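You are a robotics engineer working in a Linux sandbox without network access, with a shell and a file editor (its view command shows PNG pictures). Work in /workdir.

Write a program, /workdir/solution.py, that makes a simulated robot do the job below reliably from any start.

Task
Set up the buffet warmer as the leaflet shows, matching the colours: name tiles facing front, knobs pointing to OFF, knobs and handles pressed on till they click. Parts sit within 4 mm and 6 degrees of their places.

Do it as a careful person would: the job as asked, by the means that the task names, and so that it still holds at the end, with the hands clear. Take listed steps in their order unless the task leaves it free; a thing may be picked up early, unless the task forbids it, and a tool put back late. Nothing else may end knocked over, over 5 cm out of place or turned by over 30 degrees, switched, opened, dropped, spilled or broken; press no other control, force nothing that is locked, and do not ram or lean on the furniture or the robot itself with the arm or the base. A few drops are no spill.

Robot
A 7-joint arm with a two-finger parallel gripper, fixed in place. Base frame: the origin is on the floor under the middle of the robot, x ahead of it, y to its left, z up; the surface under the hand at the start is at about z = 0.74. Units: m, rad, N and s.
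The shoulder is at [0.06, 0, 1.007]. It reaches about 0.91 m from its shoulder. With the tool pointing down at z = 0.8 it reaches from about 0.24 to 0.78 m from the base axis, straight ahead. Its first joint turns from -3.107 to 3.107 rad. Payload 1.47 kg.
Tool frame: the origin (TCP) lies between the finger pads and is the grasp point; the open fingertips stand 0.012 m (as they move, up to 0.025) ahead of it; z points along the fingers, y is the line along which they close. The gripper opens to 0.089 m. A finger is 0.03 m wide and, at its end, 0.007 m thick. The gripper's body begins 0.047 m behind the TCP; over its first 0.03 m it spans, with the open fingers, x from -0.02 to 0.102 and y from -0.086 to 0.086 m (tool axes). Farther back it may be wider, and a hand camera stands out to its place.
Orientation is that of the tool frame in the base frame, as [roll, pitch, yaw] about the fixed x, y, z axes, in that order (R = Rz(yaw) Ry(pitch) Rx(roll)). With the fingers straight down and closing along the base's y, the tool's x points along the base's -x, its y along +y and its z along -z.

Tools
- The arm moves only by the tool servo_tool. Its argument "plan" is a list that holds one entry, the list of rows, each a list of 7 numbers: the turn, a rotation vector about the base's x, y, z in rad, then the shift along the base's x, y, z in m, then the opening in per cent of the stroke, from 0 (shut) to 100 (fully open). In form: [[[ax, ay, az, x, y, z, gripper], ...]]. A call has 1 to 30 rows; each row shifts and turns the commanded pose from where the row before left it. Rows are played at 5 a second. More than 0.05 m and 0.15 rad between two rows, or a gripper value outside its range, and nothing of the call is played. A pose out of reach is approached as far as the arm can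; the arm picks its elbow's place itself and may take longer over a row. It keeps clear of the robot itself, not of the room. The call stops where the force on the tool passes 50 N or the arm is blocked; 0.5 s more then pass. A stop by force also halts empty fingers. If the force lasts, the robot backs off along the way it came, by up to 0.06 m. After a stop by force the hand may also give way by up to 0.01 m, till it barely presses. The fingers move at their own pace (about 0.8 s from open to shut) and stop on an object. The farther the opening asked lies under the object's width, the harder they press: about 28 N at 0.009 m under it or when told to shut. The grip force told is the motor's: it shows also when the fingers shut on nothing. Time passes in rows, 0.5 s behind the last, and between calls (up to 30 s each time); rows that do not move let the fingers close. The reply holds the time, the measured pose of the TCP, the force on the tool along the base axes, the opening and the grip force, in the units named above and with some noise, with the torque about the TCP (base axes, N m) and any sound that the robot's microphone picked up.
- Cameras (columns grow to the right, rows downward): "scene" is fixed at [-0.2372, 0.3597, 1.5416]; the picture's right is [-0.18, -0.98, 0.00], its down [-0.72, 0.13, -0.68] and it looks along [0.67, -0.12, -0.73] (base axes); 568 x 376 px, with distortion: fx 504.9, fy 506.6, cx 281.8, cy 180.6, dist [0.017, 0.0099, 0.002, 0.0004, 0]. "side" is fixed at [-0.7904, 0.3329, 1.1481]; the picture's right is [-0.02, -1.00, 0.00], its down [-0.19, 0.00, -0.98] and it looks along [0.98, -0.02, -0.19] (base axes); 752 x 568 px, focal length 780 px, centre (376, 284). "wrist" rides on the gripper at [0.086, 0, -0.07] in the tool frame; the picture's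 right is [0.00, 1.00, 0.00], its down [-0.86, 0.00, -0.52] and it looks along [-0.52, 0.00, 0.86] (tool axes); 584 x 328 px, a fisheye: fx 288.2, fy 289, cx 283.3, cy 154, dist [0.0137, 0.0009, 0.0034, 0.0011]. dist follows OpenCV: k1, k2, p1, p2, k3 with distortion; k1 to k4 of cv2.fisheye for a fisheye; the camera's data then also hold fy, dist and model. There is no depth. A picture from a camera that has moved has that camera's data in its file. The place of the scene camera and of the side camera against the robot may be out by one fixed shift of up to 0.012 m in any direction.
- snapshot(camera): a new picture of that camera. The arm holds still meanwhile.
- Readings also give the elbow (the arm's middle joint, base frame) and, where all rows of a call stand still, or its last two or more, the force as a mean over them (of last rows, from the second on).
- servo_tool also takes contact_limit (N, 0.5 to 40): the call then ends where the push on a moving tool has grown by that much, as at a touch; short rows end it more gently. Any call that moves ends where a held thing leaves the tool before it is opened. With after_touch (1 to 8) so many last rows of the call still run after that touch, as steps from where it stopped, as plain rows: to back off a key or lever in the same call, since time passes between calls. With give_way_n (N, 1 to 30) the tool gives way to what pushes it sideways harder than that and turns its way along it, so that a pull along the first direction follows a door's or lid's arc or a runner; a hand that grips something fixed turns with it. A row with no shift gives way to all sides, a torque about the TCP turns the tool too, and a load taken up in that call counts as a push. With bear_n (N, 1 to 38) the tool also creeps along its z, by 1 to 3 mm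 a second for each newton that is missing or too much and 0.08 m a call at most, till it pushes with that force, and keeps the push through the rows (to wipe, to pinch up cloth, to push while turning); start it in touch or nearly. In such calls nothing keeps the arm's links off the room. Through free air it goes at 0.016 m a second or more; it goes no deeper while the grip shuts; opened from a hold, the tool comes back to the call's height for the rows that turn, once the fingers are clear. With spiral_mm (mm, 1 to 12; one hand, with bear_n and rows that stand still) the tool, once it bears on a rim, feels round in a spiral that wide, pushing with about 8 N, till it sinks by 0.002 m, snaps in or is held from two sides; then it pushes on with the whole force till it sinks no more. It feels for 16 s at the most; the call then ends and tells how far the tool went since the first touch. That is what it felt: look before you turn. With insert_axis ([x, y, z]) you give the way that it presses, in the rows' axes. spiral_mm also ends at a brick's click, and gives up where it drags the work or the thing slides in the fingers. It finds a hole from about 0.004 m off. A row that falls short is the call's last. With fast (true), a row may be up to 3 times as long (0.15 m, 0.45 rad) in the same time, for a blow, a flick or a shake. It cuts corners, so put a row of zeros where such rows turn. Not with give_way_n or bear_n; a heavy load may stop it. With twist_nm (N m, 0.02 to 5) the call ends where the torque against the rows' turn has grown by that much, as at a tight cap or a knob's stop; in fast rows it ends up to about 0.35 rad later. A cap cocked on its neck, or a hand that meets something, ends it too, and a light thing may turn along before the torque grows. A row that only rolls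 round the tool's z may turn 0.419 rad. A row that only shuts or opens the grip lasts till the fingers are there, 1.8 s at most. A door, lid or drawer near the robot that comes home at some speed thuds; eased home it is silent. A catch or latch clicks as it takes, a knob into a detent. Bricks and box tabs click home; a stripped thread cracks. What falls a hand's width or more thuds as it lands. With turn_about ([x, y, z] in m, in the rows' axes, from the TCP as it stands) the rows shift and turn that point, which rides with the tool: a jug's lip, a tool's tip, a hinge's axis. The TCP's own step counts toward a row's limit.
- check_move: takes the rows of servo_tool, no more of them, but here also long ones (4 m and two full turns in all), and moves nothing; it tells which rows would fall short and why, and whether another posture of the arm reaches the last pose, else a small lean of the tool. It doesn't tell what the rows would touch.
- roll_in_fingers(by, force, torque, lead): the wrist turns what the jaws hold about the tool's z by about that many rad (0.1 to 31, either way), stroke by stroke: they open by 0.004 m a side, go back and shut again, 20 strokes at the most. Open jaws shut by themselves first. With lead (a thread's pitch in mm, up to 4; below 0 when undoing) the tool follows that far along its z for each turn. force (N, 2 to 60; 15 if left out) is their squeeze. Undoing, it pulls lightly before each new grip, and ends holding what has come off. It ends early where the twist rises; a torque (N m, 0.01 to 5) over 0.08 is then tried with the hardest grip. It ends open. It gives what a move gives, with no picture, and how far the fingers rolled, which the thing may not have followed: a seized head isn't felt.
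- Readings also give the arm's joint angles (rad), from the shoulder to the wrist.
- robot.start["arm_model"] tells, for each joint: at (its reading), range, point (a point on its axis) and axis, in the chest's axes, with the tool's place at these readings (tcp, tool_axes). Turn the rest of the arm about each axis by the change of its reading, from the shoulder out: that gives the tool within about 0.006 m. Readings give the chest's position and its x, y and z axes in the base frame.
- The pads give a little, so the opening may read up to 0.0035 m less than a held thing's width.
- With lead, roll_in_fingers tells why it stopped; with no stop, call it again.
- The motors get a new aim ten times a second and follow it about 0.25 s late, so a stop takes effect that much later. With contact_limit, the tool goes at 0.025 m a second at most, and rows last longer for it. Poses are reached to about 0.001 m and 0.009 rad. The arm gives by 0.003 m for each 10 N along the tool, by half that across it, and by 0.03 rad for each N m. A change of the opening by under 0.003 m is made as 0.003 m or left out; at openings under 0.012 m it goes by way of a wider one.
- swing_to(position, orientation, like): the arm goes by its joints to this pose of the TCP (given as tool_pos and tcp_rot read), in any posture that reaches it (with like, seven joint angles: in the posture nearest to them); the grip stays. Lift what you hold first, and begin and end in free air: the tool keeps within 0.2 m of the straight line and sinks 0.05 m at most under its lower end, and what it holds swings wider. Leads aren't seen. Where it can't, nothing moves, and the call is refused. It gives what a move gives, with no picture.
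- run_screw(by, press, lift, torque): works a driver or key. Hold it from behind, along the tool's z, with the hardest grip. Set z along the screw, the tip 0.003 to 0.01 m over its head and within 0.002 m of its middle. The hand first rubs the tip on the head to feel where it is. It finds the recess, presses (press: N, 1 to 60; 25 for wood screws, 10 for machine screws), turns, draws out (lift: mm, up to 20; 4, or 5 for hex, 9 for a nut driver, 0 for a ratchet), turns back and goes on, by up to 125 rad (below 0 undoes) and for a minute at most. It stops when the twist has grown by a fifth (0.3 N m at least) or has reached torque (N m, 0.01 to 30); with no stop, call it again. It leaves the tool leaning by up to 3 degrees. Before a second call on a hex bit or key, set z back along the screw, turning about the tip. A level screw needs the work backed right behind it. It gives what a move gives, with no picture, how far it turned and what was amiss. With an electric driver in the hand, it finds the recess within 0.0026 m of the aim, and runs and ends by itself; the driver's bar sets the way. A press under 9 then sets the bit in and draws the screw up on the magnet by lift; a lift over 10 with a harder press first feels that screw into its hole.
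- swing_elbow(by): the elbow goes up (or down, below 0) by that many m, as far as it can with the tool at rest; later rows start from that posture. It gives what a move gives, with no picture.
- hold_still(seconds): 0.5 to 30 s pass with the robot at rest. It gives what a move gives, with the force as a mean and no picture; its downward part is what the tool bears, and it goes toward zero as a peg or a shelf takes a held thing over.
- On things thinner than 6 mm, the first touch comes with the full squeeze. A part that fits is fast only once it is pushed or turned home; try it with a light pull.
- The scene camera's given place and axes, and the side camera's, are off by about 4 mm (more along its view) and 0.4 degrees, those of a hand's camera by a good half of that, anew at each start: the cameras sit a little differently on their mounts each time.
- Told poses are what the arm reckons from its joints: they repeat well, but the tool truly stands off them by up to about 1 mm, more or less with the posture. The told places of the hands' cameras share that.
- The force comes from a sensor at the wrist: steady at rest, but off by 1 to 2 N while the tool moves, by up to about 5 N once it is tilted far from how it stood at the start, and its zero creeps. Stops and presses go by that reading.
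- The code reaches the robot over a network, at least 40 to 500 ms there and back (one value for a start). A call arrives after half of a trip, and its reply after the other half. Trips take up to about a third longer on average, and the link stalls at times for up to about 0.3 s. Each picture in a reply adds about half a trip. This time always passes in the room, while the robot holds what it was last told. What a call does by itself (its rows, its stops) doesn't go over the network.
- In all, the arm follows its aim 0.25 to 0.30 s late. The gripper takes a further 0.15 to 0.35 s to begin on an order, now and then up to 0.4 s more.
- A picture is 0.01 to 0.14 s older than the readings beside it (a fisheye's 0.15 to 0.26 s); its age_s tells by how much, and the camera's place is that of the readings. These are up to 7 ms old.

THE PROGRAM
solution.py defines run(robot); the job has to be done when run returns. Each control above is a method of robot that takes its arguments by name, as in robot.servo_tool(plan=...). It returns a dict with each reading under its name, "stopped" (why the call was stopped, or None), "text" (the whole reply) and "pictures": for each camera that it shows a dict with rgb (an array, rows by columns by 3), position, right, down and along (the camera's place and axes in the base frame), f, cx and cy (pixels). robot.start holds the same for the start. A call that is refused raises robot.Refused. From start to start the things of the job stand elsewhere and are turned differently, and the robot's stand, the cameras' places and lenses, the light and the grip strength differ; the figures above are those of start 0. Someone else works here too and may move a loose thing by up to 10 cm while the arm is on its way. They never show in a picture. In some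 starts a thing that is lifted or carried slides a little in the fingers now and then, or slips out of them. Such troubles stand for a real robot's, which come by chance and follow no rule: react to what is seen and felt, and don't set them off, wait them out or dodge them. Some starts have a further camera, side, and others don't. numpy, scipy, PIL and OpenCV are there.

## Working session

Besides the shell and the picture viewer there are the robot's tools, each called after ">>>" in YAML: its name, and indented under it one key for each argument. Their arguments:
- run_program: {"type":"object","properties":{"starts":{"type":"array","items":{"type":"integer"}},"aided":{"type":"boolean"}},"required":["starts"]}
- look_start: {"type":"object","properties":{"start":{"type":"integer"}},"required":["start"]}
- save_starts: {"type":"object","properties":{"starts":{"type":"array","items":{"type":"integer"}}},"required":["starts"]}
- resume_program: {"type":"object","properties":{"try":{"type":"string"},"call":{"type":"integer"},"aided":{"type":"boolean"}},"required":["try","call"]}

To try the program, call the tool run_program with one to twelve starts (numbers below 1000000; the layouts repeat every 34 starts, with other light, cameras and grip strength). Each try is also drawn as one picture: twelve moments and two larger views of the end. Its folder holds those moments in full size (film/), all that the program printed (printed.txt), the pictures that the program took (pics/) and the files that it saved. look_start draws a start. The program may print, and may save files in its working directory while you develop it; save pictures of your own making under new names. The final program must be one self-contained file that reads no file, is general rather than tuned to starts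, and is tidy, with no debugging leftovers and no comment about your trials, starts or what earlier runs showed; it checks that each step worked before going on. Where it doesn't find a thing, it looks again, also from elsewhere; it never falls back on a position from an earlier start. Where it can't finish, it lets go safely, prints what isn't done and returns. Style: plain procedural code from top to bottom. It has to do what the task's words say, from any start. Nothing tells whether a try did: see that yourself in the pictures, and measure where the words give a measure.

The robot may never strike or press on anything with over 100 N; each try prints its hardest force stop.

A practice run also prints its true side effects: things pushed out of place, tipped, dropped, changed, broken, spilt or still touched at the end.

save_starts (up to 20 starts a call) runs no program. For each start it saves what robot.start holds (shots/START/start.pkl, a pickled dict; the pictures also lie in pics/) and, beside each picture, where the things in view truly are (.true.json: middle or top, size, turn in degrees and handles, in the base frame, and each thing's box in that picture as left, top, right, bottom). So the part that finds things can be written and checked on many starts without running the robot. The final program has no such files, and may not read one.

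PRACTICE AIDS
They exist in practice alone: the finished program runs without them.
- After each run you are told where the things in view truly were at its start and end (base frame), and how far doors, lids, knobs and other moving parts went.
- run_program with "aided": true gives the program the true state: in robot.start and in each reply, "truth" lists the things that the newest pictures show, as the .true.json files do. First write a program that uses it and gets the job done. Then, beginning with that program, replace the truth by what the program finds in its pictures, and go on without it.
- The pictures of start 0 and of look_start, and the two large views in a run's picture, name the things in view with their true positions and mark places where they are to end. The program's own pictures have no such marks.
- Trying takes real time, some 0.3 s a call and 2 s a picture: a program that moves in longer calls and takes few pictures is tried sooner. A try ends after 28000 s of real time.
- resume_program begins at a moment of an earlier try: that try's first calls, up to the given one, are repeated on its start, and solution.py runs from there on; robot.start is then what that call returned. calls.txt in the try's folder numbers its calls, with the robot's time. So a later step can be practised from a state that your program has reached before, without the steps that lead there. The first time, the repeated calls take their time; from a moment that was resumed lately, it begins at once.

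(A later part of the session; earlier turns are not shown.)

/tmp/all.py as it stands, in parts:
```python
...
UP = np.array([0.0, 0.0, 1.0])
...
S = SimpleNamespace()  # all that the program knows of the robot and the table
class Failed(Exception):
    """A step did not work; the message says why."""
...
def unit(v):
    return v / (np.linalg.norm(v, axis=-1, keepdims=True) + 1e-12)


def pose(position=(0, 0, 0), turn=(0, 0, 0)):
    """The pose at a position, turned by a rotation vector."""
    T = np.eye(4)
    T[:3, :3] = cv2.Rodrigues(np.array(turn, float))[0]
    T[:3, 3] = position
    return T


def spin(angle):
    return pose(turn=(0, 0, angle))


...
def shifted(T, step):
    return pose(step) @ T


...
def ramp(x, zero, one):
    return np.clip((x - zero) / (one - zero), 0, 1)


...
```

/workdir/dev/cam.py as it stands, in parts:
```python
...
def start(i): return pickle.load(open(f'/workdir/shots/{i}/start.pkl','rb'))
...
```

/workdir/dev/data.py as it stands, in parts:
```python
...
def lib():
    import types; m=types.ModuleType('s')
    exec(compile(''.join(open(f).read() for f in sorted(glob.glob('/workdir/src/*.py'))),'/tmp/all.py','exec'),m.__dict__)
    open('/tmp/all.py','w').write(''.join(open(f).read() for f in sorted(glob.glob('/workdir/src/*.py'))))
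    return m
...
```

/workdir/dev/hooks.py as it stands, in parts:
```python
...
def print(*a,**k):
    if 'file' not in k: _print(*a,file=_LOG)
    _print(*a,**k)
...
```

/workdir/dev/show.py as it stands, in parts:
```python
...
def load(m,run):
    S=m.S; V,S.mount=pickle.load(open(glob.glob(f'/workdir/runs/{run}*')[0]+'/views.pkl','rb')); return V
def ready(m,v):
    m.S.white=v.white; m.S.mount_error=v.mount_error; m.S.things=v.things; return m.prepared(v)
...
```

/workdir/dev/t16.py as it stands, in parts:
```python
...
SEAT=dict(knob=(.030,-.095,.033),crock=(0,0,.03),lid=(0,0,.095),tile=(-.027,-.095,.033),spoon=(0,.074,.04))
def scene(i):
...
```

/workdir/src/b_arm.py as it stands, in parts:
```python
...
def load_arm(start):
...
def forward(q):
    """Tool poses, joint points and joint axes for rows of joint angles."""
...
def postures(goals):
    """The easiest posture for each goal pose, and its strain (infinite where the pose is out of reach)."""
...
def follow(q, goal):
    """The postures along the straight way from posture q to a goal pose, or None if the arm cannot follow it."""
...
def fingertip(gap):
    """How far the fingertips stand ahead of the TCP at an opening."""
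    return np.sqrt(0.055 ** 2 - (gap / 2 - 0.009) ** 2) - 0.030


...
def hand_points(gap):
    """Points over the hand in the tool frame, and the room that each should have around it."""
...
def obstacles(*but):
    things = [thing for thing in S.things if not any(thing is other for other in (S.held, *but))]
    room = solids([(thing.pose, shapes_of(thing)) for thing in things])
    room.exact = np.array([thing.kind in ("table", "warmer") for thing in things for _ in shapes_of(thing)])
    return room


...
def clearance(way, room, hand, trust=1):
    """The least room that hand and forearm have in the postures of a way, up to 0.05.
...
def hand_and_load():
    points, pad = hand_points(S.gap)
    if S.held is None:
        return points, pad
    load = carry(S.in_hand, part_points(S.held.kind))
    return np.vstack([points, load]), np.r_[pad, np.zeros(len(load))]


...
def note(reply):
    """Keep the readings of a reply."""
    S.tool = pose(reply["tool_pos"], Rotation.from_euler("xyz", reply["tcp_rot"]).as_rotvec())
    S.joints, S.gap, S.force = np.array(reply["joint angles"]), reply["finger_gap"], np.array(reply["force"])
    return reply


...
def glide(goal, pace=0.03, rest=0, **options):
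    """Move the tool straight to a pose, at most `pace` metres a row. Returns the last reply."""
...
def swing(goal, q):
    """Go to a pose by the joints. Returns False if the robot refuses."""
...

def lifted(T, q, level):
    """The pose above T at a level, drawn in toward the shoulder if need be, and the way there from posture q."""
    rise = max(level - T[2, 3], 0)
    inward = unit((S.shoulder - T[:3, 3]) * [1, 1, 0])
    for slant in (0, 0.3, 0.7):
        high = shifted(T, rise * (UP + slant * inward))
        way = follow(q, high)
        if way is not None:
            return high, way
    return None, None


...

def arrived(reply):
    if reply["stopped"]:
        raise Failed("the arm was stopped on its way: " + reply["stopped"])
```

View /workdir/runs/012_start7/film.png

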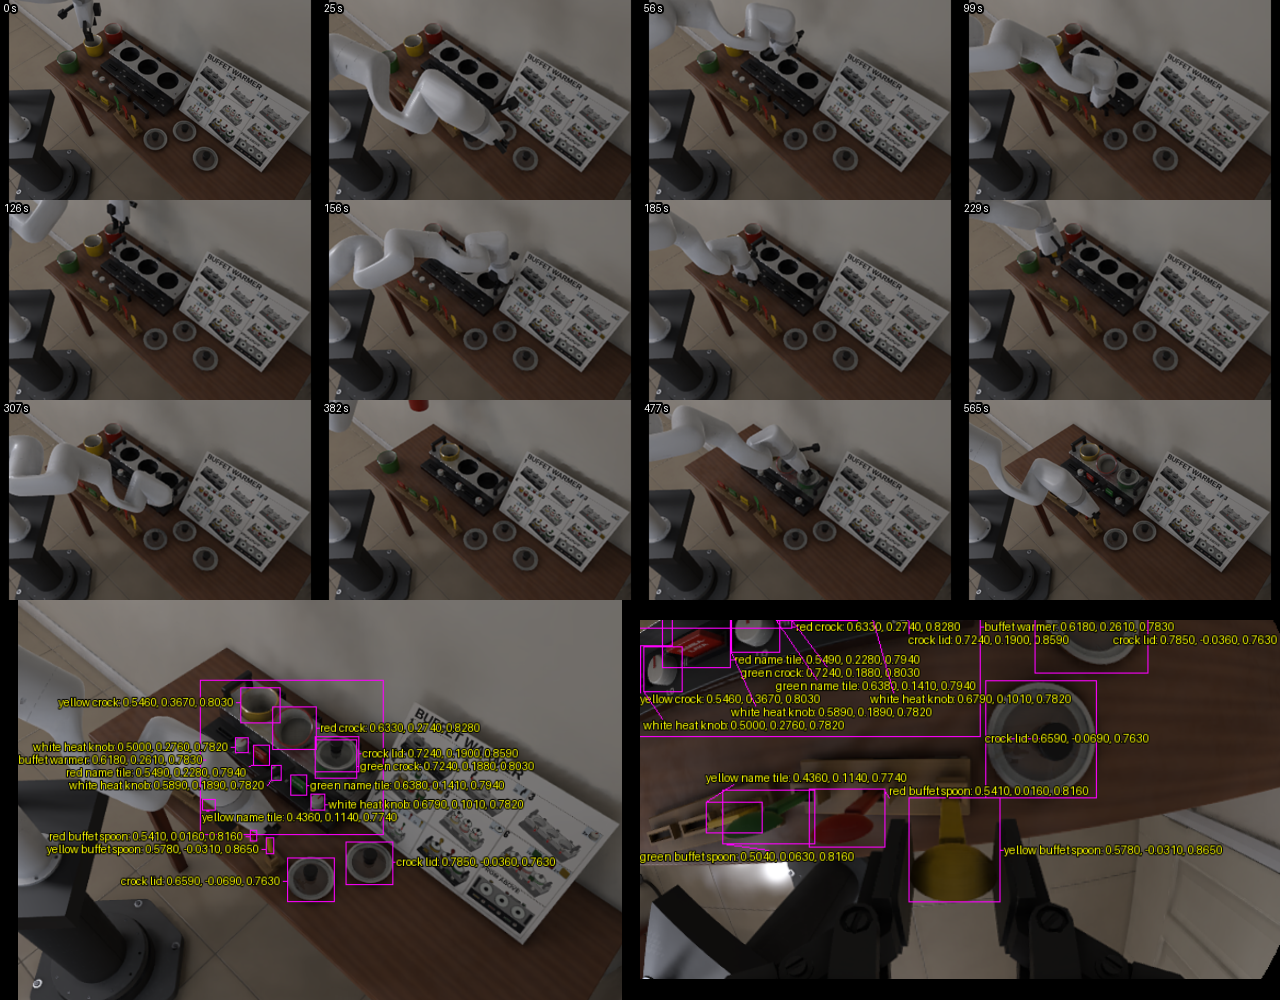

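```bash
cd /workdir; cat runs/012_start7/log.txt | cut -c1-200 | sed -n 1,140p; cat shots/7/pics/*scene*.true.json | head -c 1500
```

```text
table 0.89294255
leaflet 1.1336141
handle None cost 0.6 [-200.     2.3  129.4] r[122.  122.  -10.7] [0.1 0.5 0.  1.8 0.2 0.9 0.8] [ 0.8  0.7 -0.   1.3 -0.   1.3 -0. ]
    v11 fit handle 0.53 d [ 2.3 -0.  -0. ] t [ 0.   0.  -1.2] [ 122.2 -172.7   -0. ] r[  0.   0. 177.]
    v12 fit handle 0.43 d [ 0.3  0.7 -0. ] t [ 0.   0.  -1.3] [ 122.5 -172.    -0. ] r[  0.    0.  175.7]
    t93 play {'contact_limit': 6} asked [ -3.8   4.9 -34.7] went [ -3.5   5.  -35. ] F [ 0.3  0.3 -0.1] gap 33.1 |  
    t96 play {} asked [0. 0. 0.] went [0. 0. 0.] F [ 0.2  0.2 -0.1] gap 17.9 |  
    v13 fit handle 0.31 d [ 0.4 -0.  -1.9] t [0.  0.8 0. ] in hand
    v14 fit handle 0.38 d [-0.2 -0.  -1.1] t [ 0.  -0.5  0. ] in hand
    v15 fit handle 0.38 d [ 1.5  0.  -3.5] t [-0.   1.1 -0. ] in hand
    v15 fit warmer 0.91 d [ 0.2  0.7 -1.2] t [0. 0. 0.] [-0.  0.  0.] r[ 0.  0. -0.]
    t113 play {'contact_limit': 4} asked [  0.7  -0.2 -36.3] went [  1.    0.1 -15.3] F [0.7 1.  0.6] gap 17.9 | stopped in row 10: the force on the tool changed by as much  
   above seat [0.3 0.3 1. ]
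    t114 play {'bear_n': 8, 'insert_axis': [0, 0, -1]} asked [0. 0. 0.] went [ 0.5  0.5 -0.1] F [-0.3  0.   8.2] gap 17.9 |  
    t116 play {'bear_n': 12, 'insert_axis': [0, 0, -1]} asked [0. 0. 0.] went [-0.1  0.2 -0.1] F [-1.7 -1.5 12.9] gap 17.9 |  
    t118 play {'bear_n': 16, 'insert_axis': [0, 0, -1]} asked [0. 0. 0.] went [-0.3 -0.4 -1.1] F [-2.6 -2.8 15.1] gap 17.9 |  heard: snap
   above seat 16 [ 0.4  0.6 -0.3]
    t120 play {'bear_n': 2, 'insert_axis': [0, 0, -1]} asked [0. 0. 0.] went [ 0.  -0.1  0. ] F [3.  3.1 0.7] gap 17.9 |  
    v16 fit handle 0.63 d [-0.   1.5  1.9] t [ 0.2  0.3 -0.6] [-200.     1.5   77.9] r[ 0.4  0.  89.4]
['stopped', 'text', 'time_s', 'tool_pos', 'tcp_rot', 'force', 'moment', 'finger_gap', 'grip_force', 'joint angles', 'elbow', "joints allow a turn about the tool's z of", 'chest position', 'chest axes'
handle None cost 0.4 [200.   -2.3 129.4] r[-122.  -122.   -10.7] [ 0.4  0.3 -0.1  2.3 -0.3  0.5  1.4] [ 0.1  0.9  0.   0.9  0.1  1.1 -0.7]
    v17 fit handle 0.66 d [ 0.2 -0.6 -0. ] t [0.  0.  0.5] [  -3.3 -165.4   -0. ] r[0.  0.  2.1]
    v18 fit handle 0.61 d [ 0.3  0.  -0. ] t [ 0.   0.  -0.5] [  -3.  -165.3   -0. ] r[0.  0.  1.5]
    t135 play {'contact_limit': 6} asked [  4.6  -4.4 -34.3] went [  4.8  -4.  -33.9] F [ 0.   0.3 -0.2] gap 32.8 |  
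    t138 play {} asked [0. 0. 0.] went [ 0.  -0.1  0. ] F [ 0.2  0.2 -0.4] gap 17.9 |  
    v19 fit handle 0.55 d [ 0.1 -0.  -0.3] t [-0. -2. -0.] in hand
    v20 fit handle 0.43 d [-1.5 -0.  -0. ] t [-0.  1. -0.] in hand
    v21 fit handle 0.38 d [ 0.  0. -1.] t [ 0.  -0.2 -0. ] in hand
    v21 fit warmer 0.87 d [ 0.8  0.3 -0. ] t [0.  0.  0.1] [0. 0. 0.] r[0. 0. 0.]
    t154 play {'contact_limit': 4} asked [ -0.5  -0.2 -36. ] went [ -0.6   0.3 -15.1] F [0.  0.2 0.1] gap 17.9 | stopped in row 10: the force on the tool changed by as much  
   above seat [-0.1  0.5  0.9]
    t156 play {'bear_n': 8, 'insert_axis': [0, 0, -1]} asked [0. 0. 0.] went [ 0.2  0.  -0.1] F [-3.3 -0.2  7.8] gap 17.9 |  
    t158 play {'bear_n': 12, 'insert_axis': [0, 0, -1]} asked [0. 0. 0.] went [ 0.1 -0.1 -0.1] F [-5.3  0.1 12.3] gap 17.9 |  
    t160 play {'bear_n': 16, 'insert_axis': [0, 0, -1]} asked [0. 0. 0.] went [ 0.1  0.  -0.2] F [-7.1 -0.3 15.4] gap 17.9 |  
    t162 play {'bear_n': 20, 'insert_axis': [0, 0, -1]} asked [0. 0. 0.] went [-0.6  0.1 -1. ] F [-10.2  -0.7  19.2] gap 17.9 |  heard: snap
   above seat 20 [-0.3  0.5 -0.5]
    t163 play {'bear_n': 2, 'insert_axis': [0, 0, -1]} asked [0. 0. 0.] went [0. 0. 0.] F [-2.2  1.3  1.7] gap 17.9 |  
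    v22 fit handle 0.70 d [0.3 0.3 1.5] t [-0.1 -0.9 -0.1] [200.3   0.3  77.5] r[  0.6  -0.7 -90.1]
knob None cost 2.3 [-97.4 -97.4  64.5] r[-162.2  -67.2  -14.2] [ 0.4  0.2  0.1  2.4  0.3  0.4 -1. ] [ 0.6  0.3 -0.   2.2 -0.2  0.5  0.7]
    v23 fit knob 0.76 d [ 0.7  0.5 -0. ] t [0. 0. 0.] [ -83.7 -165.9   -0. ] r[ 0.   0.  68.6]
    v24 fit knob 0.71 d [-0.  0.  0.] t [0. 0. 0.] [ -83.8 -165.8    0. ] r[ 0.   0.  69.6]
    t180 play {'contact_limit': 6} asked [  1.4   7.  -33.8] went [  1.    7.6 -33.6] F [ 0.3  0.5 -0.1] gap 46.0 |  
    t183 play {} asked [0. 0. 0.] went [ 0.   0.1 -0.1] F [0.2 0.4 0. ] gap 30.0 |  
    v25 fit knob 0.27 d [-0.8 -0.  -0. ] t [-0.  -0.7  0. ] in hand
      TRUE in hand-est [-1.5  0.5  1.2] yaw -1.1 tilt 0
    v26 fit knob 0.50 d [-0.9 -0.  -0.4] t [-0.  -0.9  0. ] in hand
      TRUE in hand-est [-1.6  0.1  1.2] yaw -1.1 tilt 0
    v27 fit knob 0.36 d [ 0.9 -0.  -0.6] t [ 0.   0.9 -0. ] in hand
      TRUE in hand-est [-1.4  0.3  0.7] yaw -1.1 tilt 1
    v27 fit warmer 0.83 d [1.2 0.1 0.4] t [0.  0.  0.1] [ 0. -0.  0.] r[ 0.  0. -0.]
    t196 play {'contact_limit': 4} asked [  0.    0.  -39.1] went [  0.9   0.5 -17.5] F [0.1 0.6 0.5] gap 30.0 | stopped in row 11: the force on the tool changed by as much  
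   above seat [0.9 0.5 1.6]
    t198 play {'bear_n': 8, 'insert_axis': [0, 0, -1]} asked [0. 0. 0.] went [ 0.3  0.2 -0.2] F [-2.8 -0.2  8.4] gap 30.0 |  
    t200 play {'bear_n': 12, 'insert_axis': [0, 0, -1]} asked [0. 0. 0.] went [-0.1  0.1 -0.1] F [-3.1 -1.2 11.7] gap 30.0 |  
    t202 play {'bear_n': 16, 'insert_axis': [0, 0, -1]} asked [0. 0. 0.] went [ 0.   0.1 -0.1] F [-4.9 -2.4 15.5] gap 30.0 |  
    t204 play {'bear_n': 20, 'insert_axis': [0, 0, -1]} asked [0. 0. 0.] went [-0.4  0.  -1.3] F [-6.9 -3.8 19.2] gap 30.0 |  heard: snap
   above seat 20 [ 0.7  0.9 -0.1]
    t205 play {'bear_n': 2, 'insert_axis': [0, 0, -1]} asked [0. 0. 0.] went [-0.1 -0.1  0. ] F [0.1 2.9 1.7] gap 30.0 |  
    v28 fit knob 0.45 d [-0.4  0.5 -0.4] t [-0. -0. -0.] [-95.4 -94.5  31.6] r[-0. -0. -0.]
      TRUE placed-est [-0.6 -0.4 -1.1] yaw -0.9 tilt 0
knob None cost 2.3 [ 27.6 -97.4  64.5] r[-162.2  -67.2  -14.2] [ 0.8  0.2 -0.1  2.4 -0.3  0.6  1.9] [ 0.4  0.4 -0.   2.  -0.1  0.5  0.4]
    v29 fit knob 0.70 d [ 1.4 -0.6 -0. ] t [0. 0. 0.] [-147.9 -171.6   -0. ] r[  0.    0.  -53.2]
    v30 fit knob 0.51 d [-0.3 -0.   0. ] t [0. 0. 0.] [-148.3 -171.6    0. ] r[  0.   0. -52.]
    t221 play {'contact_limit': 6} asked [  4.2  -4.8 -34.5] went [  4.3  -4.9 -34.4] F [ 0.3  0.5 -0.2] gap 46.0 |  
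    t224 play {} asked [0. 0. 0.] went [0.  0.8 0.2] F [ 0.4  0.4 -0.2] gap 30.0 |  
    v31 fit knob 0.25 d [ 0.1 -0.   0.3] t [-0.  -0.2  0. ] in hand
      TRUE in hand-est [0.1 0.1 1.3] yaw -1.5 tilt 0
    v32 fit knob 0.58 d [ 1.5 -0.  -0.8] t [-0.   0.5  0. ] in hand
      TRUE in hand-est [-0.1  0.3  0.6] yaw -1.5 tilt 0
    v33 fit knob 0.21 d [1.  0.  0.6] t [ 0.   0.8 -0. ] in hand
      TRUE in hand-est [0.1 0.1 0.8] yaw -1.2 tilt 0
    v33 fit warmer 0.86 d [1.4 0.  0.4] t [0.  0.  0.1] [0. 0. 0.] r[ 0.  0. -0.]
    t238 play {'contact_limit': 4} asked [ -0.2  -0.8 -38.1] went [-0.4 -0.2 -9.4] F [-0.1  0.5 -0.4] gap 30.0 | stopped in row 7: the force on the tool changed by as much a 
   above seat [-0.2  0.6  8.7]
    t256 play {'bear_n': 12, 'spiral_mm': 4, 'insert_axis': [0, 0, -1]} asked [0. 0. 0.] went [-0.9  1.3 -7.9] F [-5.8 -7.1 11. ] gap 30.0 |  the tool went since the first touch: [-0.0007, 0.0012, -0.
    t258 play {'bear_n': 8, 'insert_axis': [0, 0, -1]} asked [0. 0. 0.] went [0.1 0.  0. ] F [-4.3 -6.4  7.7] gap 30.0 |  
    t260 play {'bear_n': 12, 'insert_axis': [0, 0, -1]} asked [0. 0. 0.] went [ 0.1  0.  -0.1] F [-6.1 -7.  10.9] gap 30.0 |  
    t262 play {'bear_n': 16, 'insert_axis': [0, 0, -1]} asked [0. 0. 0.] went [ 0.  -0.1 -0.1] F [-8.6 -8.1 16.1] gap 30.0 |  
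    t264 play {'bear_n': 20, 'insert_axis': [0, 0, -1]} asked [0. 0. 0.] went [ 0.2 -0.2 -2.1] F [-9.7 -8.5 18.9] gap 30.0 |  heard: snap
   above seat 20 [-0.7  1.6 -1.5]
    t265 play {'bear_n': 2, 'insert_axis': [0, 0, -1]} asked [0. 0. 0.] went [ 0.  -0.1  0. ] F [-0.5 -5.2  0.6] gap 30.0 |  
    v34 fit knob 0.61 d [-1.   0.1 -0.9] t [ 0.1 -0.  -0. ] [ 29.  -94.9  31.1] r[ 0.1 -0.  -0. ]
      TRUE placed-est [-0.6 -0.4 -0.7] yaw -2.8 tilt 0
knob None cost 2.0 [ 163.4 -103.4   65.5] r[ -58.  -140.   -15.5] [ 0.6  0.2  0.1  2.5  1.3  0.4 -2.2] [-0.1  0.7  0.1  1.5  0.5  1.  -1.9]
    v35 fit knob 0.73 d [ 1.2  0.2 -0. ] t [0. 0. 0.] [-204.5 -168.5   -0. ] r[0.  0.  4.7]
    v36 fit knob 0.76 d [ 0.2  0.5 -0. ] t [0. 0. 0.] [-204.3 -168.    -0.1] r[0.  0.  4.6]
    t285 play {'contact_limit': 6} asked [ -1.9  18.3 -29.7] went [ -2.3  19.1 -28.7] F [0.2 0.3 0.4] gap 46.0 |  
    t287 play {} asked [0. 0. 0.] went [ 0.7 -0.1  0.6] F [0.  0.6 0.9] gap 29.3 |  
    v37 fit knob 0.42 d [ 0.  -0.   0.2] t [-0.   0.6  0. ] in hand
      TRUE in hand-est [0.  0.3 1.7] yaw 0.1 tilt 1
    v38 fit knob 0.51 d [-0.   0.   0.5] t [ 0.   0.3 -0. ] in hand
      TRUE in hand-est [-0.3 -0.   1. ] yaw -0.0 tilt 1
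    v39 fit knob 0.45 d [0.7 0.  0.5] t [-0.   0.8  0. ] in hand
      TRUE in hand-est [-0.9  0.2  0.7] yaw 0.2 tilt 1
    v39 fit warmer 0.82 d [ 0.5  0.2 -0.1] t [0.  0.  0.1] [0. 0. 0.] r[0. 0. 0.]
    t302 play {'contact_limit': 4} asked [ -0.3  -0.6 -37.9] went [ 0.2 -0.3 -7.4] F [-0.4  0.3  0.1] gap 28.9 | stopped in row 6: the force on the tool changed by as much a 
   above seat [ 0.5  0.3 10.5]
    t305 play {'bear_n': 12, 'spiral_mm': 4, 'insert_axis': [0, 0, -1]} asked [0. 0. 0.] went [-1.  -0.9 -8.9] F [0.1 0.5 1.2] gap 28.9 | stopped in row 5: it sank and bears again, or is held from t t
    t307 play {'bear_n': 8, 'insert_axis': [0, 0, -1]} asked [0. 0. 0.] went [ 0.2  0.  -0.2] F [-3.4 -0.1  7.4] gap 28.9 |  
    t308 play {'bear_n': 12, 'insert_axis': [0, 0, -1]} asked [0. 0. 0.] went [ 0.1  0.  -0.2] F [-6.1 -0.4 12. ] gap 29.3 |  
    t310 play {'bear_n': 16, 'insert_axis': [0, 0, -1]} asked [0. 0. 0.] went [ 0.  -0.1 -0.1] F [-7.9 -0.6 15.4] gap 29.3 |  
    t312 play {'bear_n': 20, 'insert_axis': [0, 0, -1]} asked [0. 0. 0.] went [-0.5 -0.2 -0.9] F [-11.4  -1.4  19.5] gap 29.3 |  heard: snap
   above seat 20 [-0.7 -0.9  0.2]
    t314 play {'bear_n': 2, 'insert_axis': [0, 0, -1]} asked [0. 0. 0.] went [-0.1  0.2  0.1] F [-3.2  0.4  2. ] gap 29.3 |  
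    v40 fit knob 0.96 d [-0.3 -0.2 -1.1] t [-0.4 -0.3  0. ] [154.7 -95.2  30.9] r[-0.4 -0.3  0. ]
      TRUE placed-est [ 0.4 -0.8  0.1] yaw 1.1 tilt 0
crock yellow cost 0.0 [-81.1 -11.8 106.6] r[142.8 109.6  -0. ] [ 0.9  0.4  0.   1.9 -0.   0.8 -0.1] [ 0.6  0.6 -0.   1.6 -0.   1.   0. ]
    v41 fit crock 0.52 d [0.7 1.1 0. ] t [0. 0. 0.] [-332.9  -62.9    0. ] r[ 0.   0.  -0.8]
    v42 fit crock 0.47 d [ 0.5 -0.   0.2] t [0. 0. 0.] [-332.4  -62.9    0.2] r[ 0.   0.  -0.8]
    t335 play {'contact_limit': 6} asked [ -0.   -0.2 -34.8] went [ -0.3  -0.2 -34.3] F [0.  0.6 0.4] gap 20.7 |  
    t337 play {} asked [0. 0. 0.] went [-0.5  0.4  0.2] F [-1.7  1.7  2.6] gap 7.4 |  
    v43 fit crock 0.37 d [-3.1  0.8  4.2] t [-0.6 -1.3 -0. ] in hand
      TRUE in hand-est [0.1 3.8 1.8] yaw 77.0 tilt 1
    v44 fit crock 0.39 d [-2.5  2.9  5.2] t [-2.4 -0.9 -0. ] in hand
      TRUE in hand-est [0.1 4.7 3.8] yaw 76.2 tilt 3
    v45 fit crock 0.34 d [-2.7  3.   5.3] t [-2.4 -1.   0. ] in hand
      TRUE in hand-est [-0.2  4.6  3.2] yaw 76.3 tilt 4
    v45 fit warmer 0.89 d [ 0.3  0.6 -0.5] t [0. 0. 0.] [-0.  0.  0.] r[0. 0. 0.]
    t353 play {'contact_limit': 4} asked [ -0.4   0.5 -58.5] went [  0.5   0.8 -11. ] F [-1.   1.1  0.5] gap 7.4 | stopped in row 9: the force on the tool changed by as much a 
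   above seat [ 1.   0.2 45.1]
    v46 fit crock 0.07 d [ 1.3  0.4 -0.1] t [-0.1  0.3  0. ] [-123.2    1.4   71. ] r[  0.    0.3 -15.1]
      TRUE placed-est [ -2.4   0.3 -46.7] yaw 72.3 tilt 0
crock red cost 0.1 [-32.2  32.2 106.6] r[166.3  68.9  -0. ] [ 1.   0.8  0.   1.2 -0.   1.1 -0.3] [ 0.5  0.8 -0.   1.3  0.   1.1  0.5]
    v47 fit crock 0.79 d [0.  0.5 0.3] t [0. 0. 0.] [-327.8   70.5    0.3] r[ 0.   0.  -0.8]
    v48 fit crock 0.80 d [-0.4 -0.  -0.4] t [0. 0. 0.] [-328.1   70.5   -0.1] r[ 0.   0.  -0.8]
    t371 play {'contact_limit': 6} asked [  0.    0.5 -35.2] went [  0.1   1.  -35.4] F [0.2 0.6 0.1] gap 19.9 |  
    t373 play {} asked [0. 0. 0.] went [ 0.9 -0.3  1. ] F [ 2.1 -0.7  2.4] gap 7.4 |  
    v49 fit crock 0.67 d [-1.5 -1.7  2.7] t [ 1.4 -0.7 -0. ] in hand
      TRUE in hand-est [-0.  -3.7  1.8] yaw -147.4 tilt 1
    v50 fit crock 0.69 d [-1.4 -3.7  3.9] t [ 3.  -0.9  0. ] in hand
      TRUE in hand-est [-0.2 -3.7  3.7] yaw -147.5 tilt 4
    v51 fit crock 0.62 d [-1.4 -4.4  4.4] t [ 3.6 -1.1  0. ] in hand
      TRUE in hand-est [ 0.5 -4.6  4. ] yaw -147.8 tilt 4
    v51 fit warmer 0.78 d [ 0.7  0.7 -0.3] t [0. 0. 0.] [0. 0. 0.] r[ 0.  0. -0.]
    t392 play {'contact_limit': 4} asked [  0.   -0.4 -59.9] went [  0.3  -0.8 -11.4] F [ 0.  -0.1 -2.4] gap 7.4 | stopped in row 9: the force on the tool changed by as much a 
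   above seat [ 0.3 -0.2 44.5]
    v52 fit crock 0.10 d [1.2 1.7 0.5] t [-0.5  0.3  0. ] [ 2.1  1.7 71.3] r[ -0.3   0.6 135. ]
      TRUE placed-est [ -0.7  -6.4 -22.2] yaw -140.8 tilt 28
crock green cost 0.1 [147.7 -39.4 106.6] r[173.9  46.6  -0. ] [ 1.   0.   0.   2.5 -0.   0.6 -0.1] [ 0.2  0.8 -0.   1.2  0.   1.1  0.5]
    v53 fit crock 0.82 d [0.5 0.6 0.1] t [0. 0. 0.] [-334.3 -222.9    0.1] r[ 0.   0.  -0.8]
{"time_s": 0.0, "things": [{"name": "buffet warmer", "centre": [0.618, 0.261, 0.783], "size": [0.43, 0.209, 0.086], "yaw": -44.0, "tilt": 0, "foot_top_z": [0.74, 0.826], "box": [171, 75, 343, 220]}, {"name": "yellow crock", "centre": [0.351, 0.465, 0.778], "size": [0.096, 0.096, 0.076], "yaw": 47.0, "tilt": 0, "foot_top_z": [0.74, 0.816], "box": [140, 65, 179, 107]}, {"name": "crock lid", "centre": [0.659, -0.069, 0.763], "size": [0.099, 0.099, 0.047], "yaw": 45.0, "tilt": 0, "foot_top_z": [0.74, 0.787], "handles": [[0.659, -0.069, 0.779]], "box": [253, 242, 297, 283]}, {"name": "yellow name tile", "centre": [0.436, 0.114, 0.774], "size": [0.044, 0.006, 0.044], "yaw": -39.0, "tilt": 0, "foot_top_z": [0.752, 0.796], "box": [171, 180, 189, 199]}, {"name": "yellow buffet spoon", "centre": [0.578, -0.031, 0.816], "size": [0.034, 0.007, 0.128], "yaw": -52.0, "tilt": 0, "foot_top_z": [0.752, 0.88], "box": [229, 216, 241, 244]}, {"name": "red crock", "centre": [0.448, 0.556, 0.778], "size": [0.096, 0.096, 0.076], "yaw": 15.0, "tilt": 0, "foot_top_z": [0.74, 0.816], "box": [179, 43, 214, 83]}, {"name": "crock lid", "centre": [0.856, -0.161, 0.763], "size": [0.099, 0.099, 0.047], "yaw": 63.0, "tilt": 0, "foot_top_z": [0.74, 0.787], "handles": [[0.856, -0.161, 0.779]], "box": [345, 276, 393, 322]}, {"name": "red name tile", "centre": [0.32, 0.209, 0.774], "size": [0.044,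 0.006, 0.044], "yaw": -39.0, "tilt": 0, "foot_top_z": [0.752, 0.796], "box": [128, 150, 145, 168]}, {"name": "red bu
```

```bash
cd /workdir; tail -5 runs/012_start7/calls.txt | cut -c1-300; ls -la --time-style=full-iso runs/012_start7 runs/011_start7 | head -30; cat > dev/t17.py <<'E'
from show import *
m=lib(); S=m.S; V=load(m,'012'); v=ready(m,V[-1]); st=start(7); m.note(st); m.load_arm(st)
S.tool=v.tool; S.gap=v.gap; S.held=[t for t in S.things if t.is_held][0]; S.in_hand=v.held[1]; S.table=.7405
q,c=m.postures([S.tool]); S.joints=q[0]; W=[t for t in S.things if t.kind=='warmer'][0]
room,hand=m.obstacles(),m.hand_and_load()
goal=W.pose@m.pose((-.125,.074,.09))@np.linalg.inv(S.in_hand); q=m.postures([goal])[0][0]
print(S.joints,q,m.clearance(S.joints,room,hand),m.clearance(q,room,hand))
for level in S.table + np.array([0.16, 0.20, 0.24, 0.28, 0.33, 0.38]):
    (s, up), (e, down) = m.lifted(S.tool, S.joints, level), m.lifted(goal, q, level)
    if up is None or down is None: print(level,'none'); continue
    across = np.linspace(up[-1], down[-1],20)
    print(level,[round(m.clearance(w,room,hand),4) for w in (up,down,across)])
for t in S.things: print(t.kind,t.colour,(np.linalg.inv(W.pose)@t.pose)[:3,3]*1e3)
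E
python dev/t17.py
```

```text
339 560.2 s snapshot
340 561.3 s servo_tool
341 563.3 s servo_tool
342 563.4 s snapshot
343 564.5 s servo_tool
runs/011_start7:
total 30212
drwxr-xr-x  4 agent agent     4096 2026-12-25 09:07:44.148882579 +0000 .
drwxr-xr-x 26 agent agent     4096 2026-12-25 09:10:02.456887346 +0000 ..
-rw-r--r--  1 agent agent     3214 1970-01-01 00:00:00.000000000 +0000 calls.txt
drwxr-xr-x  2 agent agent     4096 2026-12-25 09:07:43.988882574 +0000 film
-rw-r--r--  1 agent agent  1446957 1970-01-01 00:00:00.000000000 +0000 film.png
-rw-r--r--  1 agent agent     7088 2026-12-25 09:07:09.384881381 +0000 log.txt
drwxr-xr-x  2 agent agent     4096 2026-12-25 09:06:49.943175094 +0000 pics
-rw-r--r--  1 agent agent      640 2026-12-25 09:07:09.384881381 +0000 printed.txt
-rw-r--r--  1 agent agent    52575 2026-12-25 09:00:51.628451224 +0000 solution.py
-rw-r--r--  1 agent agent 29397850 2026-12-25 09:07:09.440881383 +0000 views.pkl

runs/012_start7:
total 47124
drwxr-xr-x  4 agent agent     4096 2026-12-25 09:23:50.712915891 +0000 .
drwxr-xr-x 26 agent agent     4096 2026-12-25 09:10:02.456887346 +0000 ..
-rw-r--r--  1 agent agent     7540 1970-01-01 00:00:00.000000000 +0000 calls.txt
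drwxr-xr-x  2 agent agent     4096 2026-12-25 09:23:50.584915887 +0000 film
-rw-r--r--  1 agent agent  1431818 1970-01-01 00:00:00.000000000 +0000 film.png
-rw-r--r--  1 agent agent    19265 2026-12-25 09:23:02.440914228 +0000 log.txt
drwxr-xr-x  2 agent agent     4096 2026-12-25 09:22:58.614146191 +0000 pics
-rw-r--r--  1 agent agent     2352 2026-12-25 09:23:02.440914228 +0000 printed.txt
-rw-r--r--  1 agent agent    54810 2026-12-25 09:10:02.471252990 +0000 solution.py
-rw-r--r--  1 agent agent 46708141 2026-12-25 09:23:02.504914230 +0000 views.pkl
[-0.16  0.06  0.02  2.2   0.4   0.68 -1.09] [ 0.63  0.47  0.02  1.58  0.06  0.75 -0.19] 0.020363612245094545 0.008565880431240848
0.9005000000000001 [np.float64(0.0204), np.float64(0.0086), np.float64(-0.0375)]
0.9405000000000001 [np.float64(0.0204), np.float64(0.0086), np.float64(-0.0326)]
0.9805 [np.float64(0.0204), np.float64(0.0086), np.float64(-0.0209)]
1.0205000000000002 [np.float64(0.0204), np.float64(0.0086), np.float64(0.0086)]
1.0705 [np.float64(0.0204), np.float64(0.0086), np.float64(0.0086)]
1.1205 [np.float64(0.0204), np.float64(0.0086), np.float64(0.0086)]
warmer None [-0.  0.  0.]
table None [177.77 -85.54   0.  ]
leaflet None [451.04 -49.63   0.93]
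crock yellow [-122.92    1.95   70.49]
crock red [ 2.85  2.37 71.03]
crock green [128.16  -0.93  25.19]
lid None [125.84   0.09  95.07]
lid None [ 325.87 -119.05    0.  ]
lid None [ 259.24 -230.44    0.  ]
spoon yellow [ 177.04 -260.86   12.4 ]
spoon red [ 115.81 -252.5    12.  ]
spoon green [  56.32 -244.58   12.  ]
tile yellow [ -27.65 -254.65   12.  ]
tile red [-26.95 -91.56  39.58]
tile green [ 98.65 -95.69  32.43]
handle None [-199.86    2.07   76.71]
handle None [201.02   0.86  77.45]
knob None [-93.97 -94.64  31.94]
knob None [ 30.55 -94.84  31.53]
knob None [155.45 -94.68  30.75]
tile rack None [-176.37 -268.39   11.95]
tile rack None [-101.17 -262.04   12.01]
spoon rack None [ 176.15 -261.34   12.02]
```

```bash
cd /workdir; for d in runs/009_* runs/008_*; do echo $d $(stat -c %y $d/solution.py | cut -c12-19) $(stat -c %y $d/views.pkl | cut -c12-19) $(stat -c %y $d/film.png| cut -c12-19) $(ls -tr $d/pics | head -1 | xargs -I{} stat -c %y $d/pics/{} | cut -c12-19) $(tail -1 $d/calls.txt); done; nproc; free -g | head -2; df -h /workdir | tail -1; ls -l --time-style=full-iso runs/012_start7/pics/*.png | awk '{print substr($7,1,8), $9}' | sed 's/runs.*pics.//' | awk 'NR%4==0' | tr '\n' ' '; awk 'NR%20==0' runs/012_start7/calls.txt | tr '\n' ';'
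```

```text
runs/009_start14 08:44:39 08:46:03 00:00:00 00:00:00 27 48.1 s snapshot
runs/009_start16 08:44:06 08:45:29 00:00:00 00:00:00 26 49.8 s snapshot
runs/009_start2 08:44:37 08:46:17 00:00:00 00:00:00 31 66.2 s snapshot
runs/009_start20 08:44:08 08:45:37 00:00:00 00:00:00 27 59.9 s snapshot
runs/009_start27 08:44:04 08:45:35 00:00:00 00:00:00 28 58.7 s snapshot
runs/009_start6 08:44:08 08:45:34 00:00:00 00:00:00 26 49.8 s snapshot
runs/008_start11 08:27:56 08:28:56 00:00:00 00:00:00 19 37.7 s snapshot
runs/008_start12 08:27:54 08:28:57 00:00:00 00:00:00 20 36.4 s snapshot
runs/008_start2 08:27:27 08:28:32 00:00:00 00:00:00 20 44.3 s snapshot
runs/008_start22 08:27:55 08:28:55 00:00:00 00:00:00 19 37.9 s snapshot
runs/008_start23 08:27:27 08:28:22 00:00:00 00:00:00 20 36.7 s snapshot
runs/008_start27 08:28:33 08:29:31 00:00:00 00:00:00 22 44.7 s snapshot
runs/008_start3 08:27:27 08:28:31 00:00:00 00:00:00 22 41.9 s snapshot
runs/008_start5 08:27:56 08:29:00 00:00:00 00:00:00 19 39.5 s snapshot
runs/008_start6 08:27:26 08:28:27 00:00:00 00:00:00 19 38.6 s snapshot
runs/008_start7 08:28:38 08:29:31 00:00:00 00:00:00 21 39.4 s snapshot
2
               total        used        free      shared  buff/cache   available
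Mem:               3           0           3           0           0           3
/dev/vda        252G  1.9G   80G   3% /
00:00:00 004_wrist.png 00:00:00 017_wrist.png 00:00:00 029_wrist.png 00:00:00 043_wrist.png 00:00:00 072_wrist.png 00:00:00 088_wrist.png 00:00:00 114_wrist.png 00:00:00 140_wrist.png 00:00:00 154_wrist.png 00:00:00 180_wrist.png 00:00:00 208_wrist.png 00:00:00 225_wrist.png 00:00:00 243_wrist.png 00:00:00 264_wrist.png 00:00:00 278_wrist.png 00:00:00 297_wrist.png 00:00:00 318_wrist.png 00:00:00 331_wrist.png 00:00:00 349_wrist.png 00:00:00 368_wrist.png 00:00:00 384_wrist.png 20 35.9 s snapshot;40 98.2 s servo_tool;60 130.3 s snapshot;80 156.1 s servo_tool;100 185.6 s snapshot;120 217.7 s snapshot;140 260.1 s servo_tool;160 291.1 s servo_tool;180 328.4 s swing_to;200 350.4 s servo_tool;220 384.0 s swing_to;240 413.8 s servo_tool;260 455.6 s servo_tool;280 483.3 s servo_tool;300 507.6 s servo_tool;320 533.9 s snapshot;340 561.3 s servo_tool;
```

```bash
cd /workdir; python - <<'E'
import re
p='src/b_arm.py'; s=open(p).read()
old=s[s.index('def lifted('):s.index('def arrived(')]
new='''def lifted(T, q, level, room, hand):
    """A free pose above T at a level, drawn in toward the shoulder if need be, and the way there from posture q."""
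    rise, at_start = max(level - T[2, 3], 0), clearance(q, room, hand)
    inward = unit((S.shoulder - T[:3, 3]) * [1, 1, 0])
    for slant in (0, 0.3, 0.7):
        high = shifted(T, rise * (UP + slant * inward))
        way = follow(q, high)
        if way is not None and clearance(way[-1], room, hand) > 0.03 and clearance(way, room, hand) > min(at_start - 0.002, 0.008):
            return high, way[-1]
    return None, None


def travel(goal, q):
    """Go to a pose and posture by a way that is clear of everything: straight, or else up, across and down."""
    room, hand = obstacles(), hand_and_load()
    at_ends = min(clearance(S.joints, room, hand), clearance(q, room, hand), 0.02)
    way = follow(S.joints, goal)
    if way is not None and abs(way[-1] - q).max() < 0.35 and clearance(way, room, hand) > at_ends - 0.003:
        return arrived(glide(goal, rest=1))
    for level in S.table + np.array([0.16, 0.20, 0.24, 0.28, 0.33, 0.38, 0.45]):
        (start, up), (end, down) = lifted(S.tool, S.joints, level, room, hand), lifted(goal, q, level, room, hand)
        if up is None or down is None:
            continue
        across = np.linspace(up, down, int(abs(up - down).max() / 0.08) + 2)
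        if clearance(across, room, hand) < 0.028:
            continue
        if start[2, 3] > S.tool[2, 3] + 0.003:
            arrived(glide(start))
        if swing(end, down) or all(swing(T, via) for via, T in zip(across[3::3], forward(across[3::3])[0])) and swing(end, down):
            return arrived(glide(goal, rest=1))
    raise Failed("there is no clear way for the arm")


def lose(part, why):
    """Forget a part that is not where it should be, and give up the step; the search for it begins where it last was."""
    S.things = [thing for thing in S.things if thing is not part]
    S.held, S.lost_at = None, part.pose[:3, 3]
    raise Failed(why)


def check_grip():
    if S.held is not None:
        S.held.pose = S.tool @ S.in_hand
        if S.gap < S.grip.width / 2:
            lose(S.held, "it is not in the fingers")


'''
s=s.replace(old,new)
s=s.replace('''def arrived(reply):
    if reply''','''def arrived(reply):
    check_grip()
    if reply''')
open(p,'w').write(s)
E
cat > src/g_plan.py <<'E'


# ---------------------------------------------------------------- choosing a grip

def grip(point, closing, tilts, depth, width, lean=0, cost=0):
    """A way to hold a part: at a point of it, closing along some headings, with the hand tilted by some angles.

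    The fingertips reach `depth` beyond the point; `lean` is the slope of the gripped wall. Sizes in mm and degrees.
    """
    poses = [pose(np.array(point) / 1000, (0, np.radians(lean), 0)) @ spin(np.radians(way - 90))
             @ pose(turn=(0, np.pi + tilt, 0)) @ pose((0, 0, depth / 1000 - 0.012 * abs(np.sin(tilt)) - fingertip(width / 1000)))
             for way in closing for tilt in np.radians(tilts)]
    return [SimpleNamespace(tool=tool, width=width / 1000, cost=cost + 0.8 * np.arccos(-tool[2, 2] + 1e-9) ** 2) for tool in poses]


AROUND = range(0, 360, 15)
GRIPS = {
    "handle": grip((0, 0, 40.5), (90, 270), range(-50, 51, 10), 14, 17),
    "knob": grip((0, 0, 13), AROUND, range(-30, 31, 10), 7, 30),
    "crock": grip((45.5, 0, 66), (0, 180), range(-45, 46, 15), 10, 7, lean=4),
    "lid": grip((0, 0, 39), (0,), range(-50, 51, 10), 11, 29),
    "tile": grip((0, 0, 37), (90, 270), range(-40, 41, 10), 11, 6) + grip((0, 0, 34), (0, 180), range(-50, 51, 10), 12, 44, cost=1),
    "spoon": grip((0, 0, 104), (0, 180), range(-60, 61, 10), 14, 34),
}
# A handle on its side is taken by a leg, with one finger under its bar.
LEG_GRIPS = [hold for x in (-36, 36) for hold in grip((x, 0, 10.6), (0, 180), (-65, 65), 12, 18)]
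# The turns that leave a part the same, and how far it is lifted to come free of its seat.
SAME = {"handle": (0, 180), "knob": (0,), "crock": AROUND, "lid": AROUND, "tile": (0,), "spoon": (0,)}
LIFTS = {"handle": 0.022, "knob": 0.024, "crock": 0.062, "lid": 0.026, "tile": 0.026, "spoon": 0.05}
BACK_OFF = pose((0, 0, -0.07))
PLAY_TO_TAKE, PLAY_TO_LET_GO = 0.016, 0.006


def same_poses(kind, where):
    return [where @ spin(turn) for turn in np.radians(SAME[kind])]


def new_choice(goals, gap, room):
    """Tool poses to choose from, with their postures and their costs from the arm's strain and the room around the hand."""
    hand = hand_points(gap)
    q, costs = postures(goals)
    for k in np.flatnonzero(np.isfinite(costs)):
        free = clearance(q[k], room, hand, trust=2.5)
        costs[k] += 4 * ramp(free, 0.016, 0) ** 2 if free > 0.001 else np.inf
    return SimpleNamespace(goals=goals, q=q, costs=costs, hand=hand, room=room)


def best_station(choice, lift):
    """The cheapest pose of a choice that has clear ways back along the fingers and up, or None."""
    for k in np.argsort(choice.costs):
        if not np.isfinite(choice.costs[k]):
            break
        goal, q = choice.goals[k], choice.q[k]
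        ways = follow(q, goal @ BACK_OFF), follow(q, shifted(goal, lift * UP))
        if all(way is not None and clearance(way, choice.room, choice.hand, trust=2.5) > 0.001 for way in ways):
            return SimpleNamespace(tool=goal, back=ways[0][-1], above=ways[1][-1], cost=choice.costs[k])
    return None


def plan_move(part, targets, grips):
    """The best grip that serves both to take a part and to set it down at one of the targets, or None."""
    room, lift, best = obstacles(part), LIFTS[part.kind], None
    for hold in sorted(grips, key=lambda hold: hold.cost):
        bound = np.inf if best is None else best.cost - hold.cost - 0.3
        if bound < 0:
            break
        putting = new_choice([T @ hold.tool for T in targets], hold.width + PLAY_TO_LET_GO, room)
        if putting.costs.min() >= bound:
            continue
        taking = new_choice([T @ hold.tool for T in same_poses(part.kind, part.pose)], hold.width + PLAY_TO_TAKE, room)
        if putting.costs.min() + taking.costs.min() >= bound:
            continue
        take, put = best_station(taking, lift), best_station(putting, lift)
        if take and put and take.cost + put.cost < bound:
            best = SimpleNamespace(part=part, grip=hold, take=take, put=put, cost=hold.cost + take.cost + put.cost)
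    return best
E
python - <<'E'
import sys; sys.path.insert(0,'/workdir/dev')
from t16 import *
import cProfile,pstats
TT,w=scene(7)
for kind in ('handle','knob','crock','lid','tile','spoon'):
    t=[t for t in TT if t.kind==kind][0]; t0=time.time()
    T=w.pose@(m.pose((-.2,0,.076),(0,0,np.pi/2)) if kind=='handle' else m.pose(np.array(SEAT[kind])))
    p=m.plan_move(t,m.same_poses(kind,T),m.GRIPS[kind]); print(kind,p.cost,time.time()-t0)
E
```

```text
handle 0.8911623026282957 2.9964914321899414
knob 2.4106852706455237 24.694952726364136
crock 0.00929213273186773 0.8974933624267578
lid 0.06121953460831664 1.7934203147888184
tile 0.5934736548350225 2.171469211578369
spoon 3.600047281533282 3.6183040142059326/tmp/all.py:907: RuntimeWarning: invalid value encountered in arccos
  def holds(how):
```

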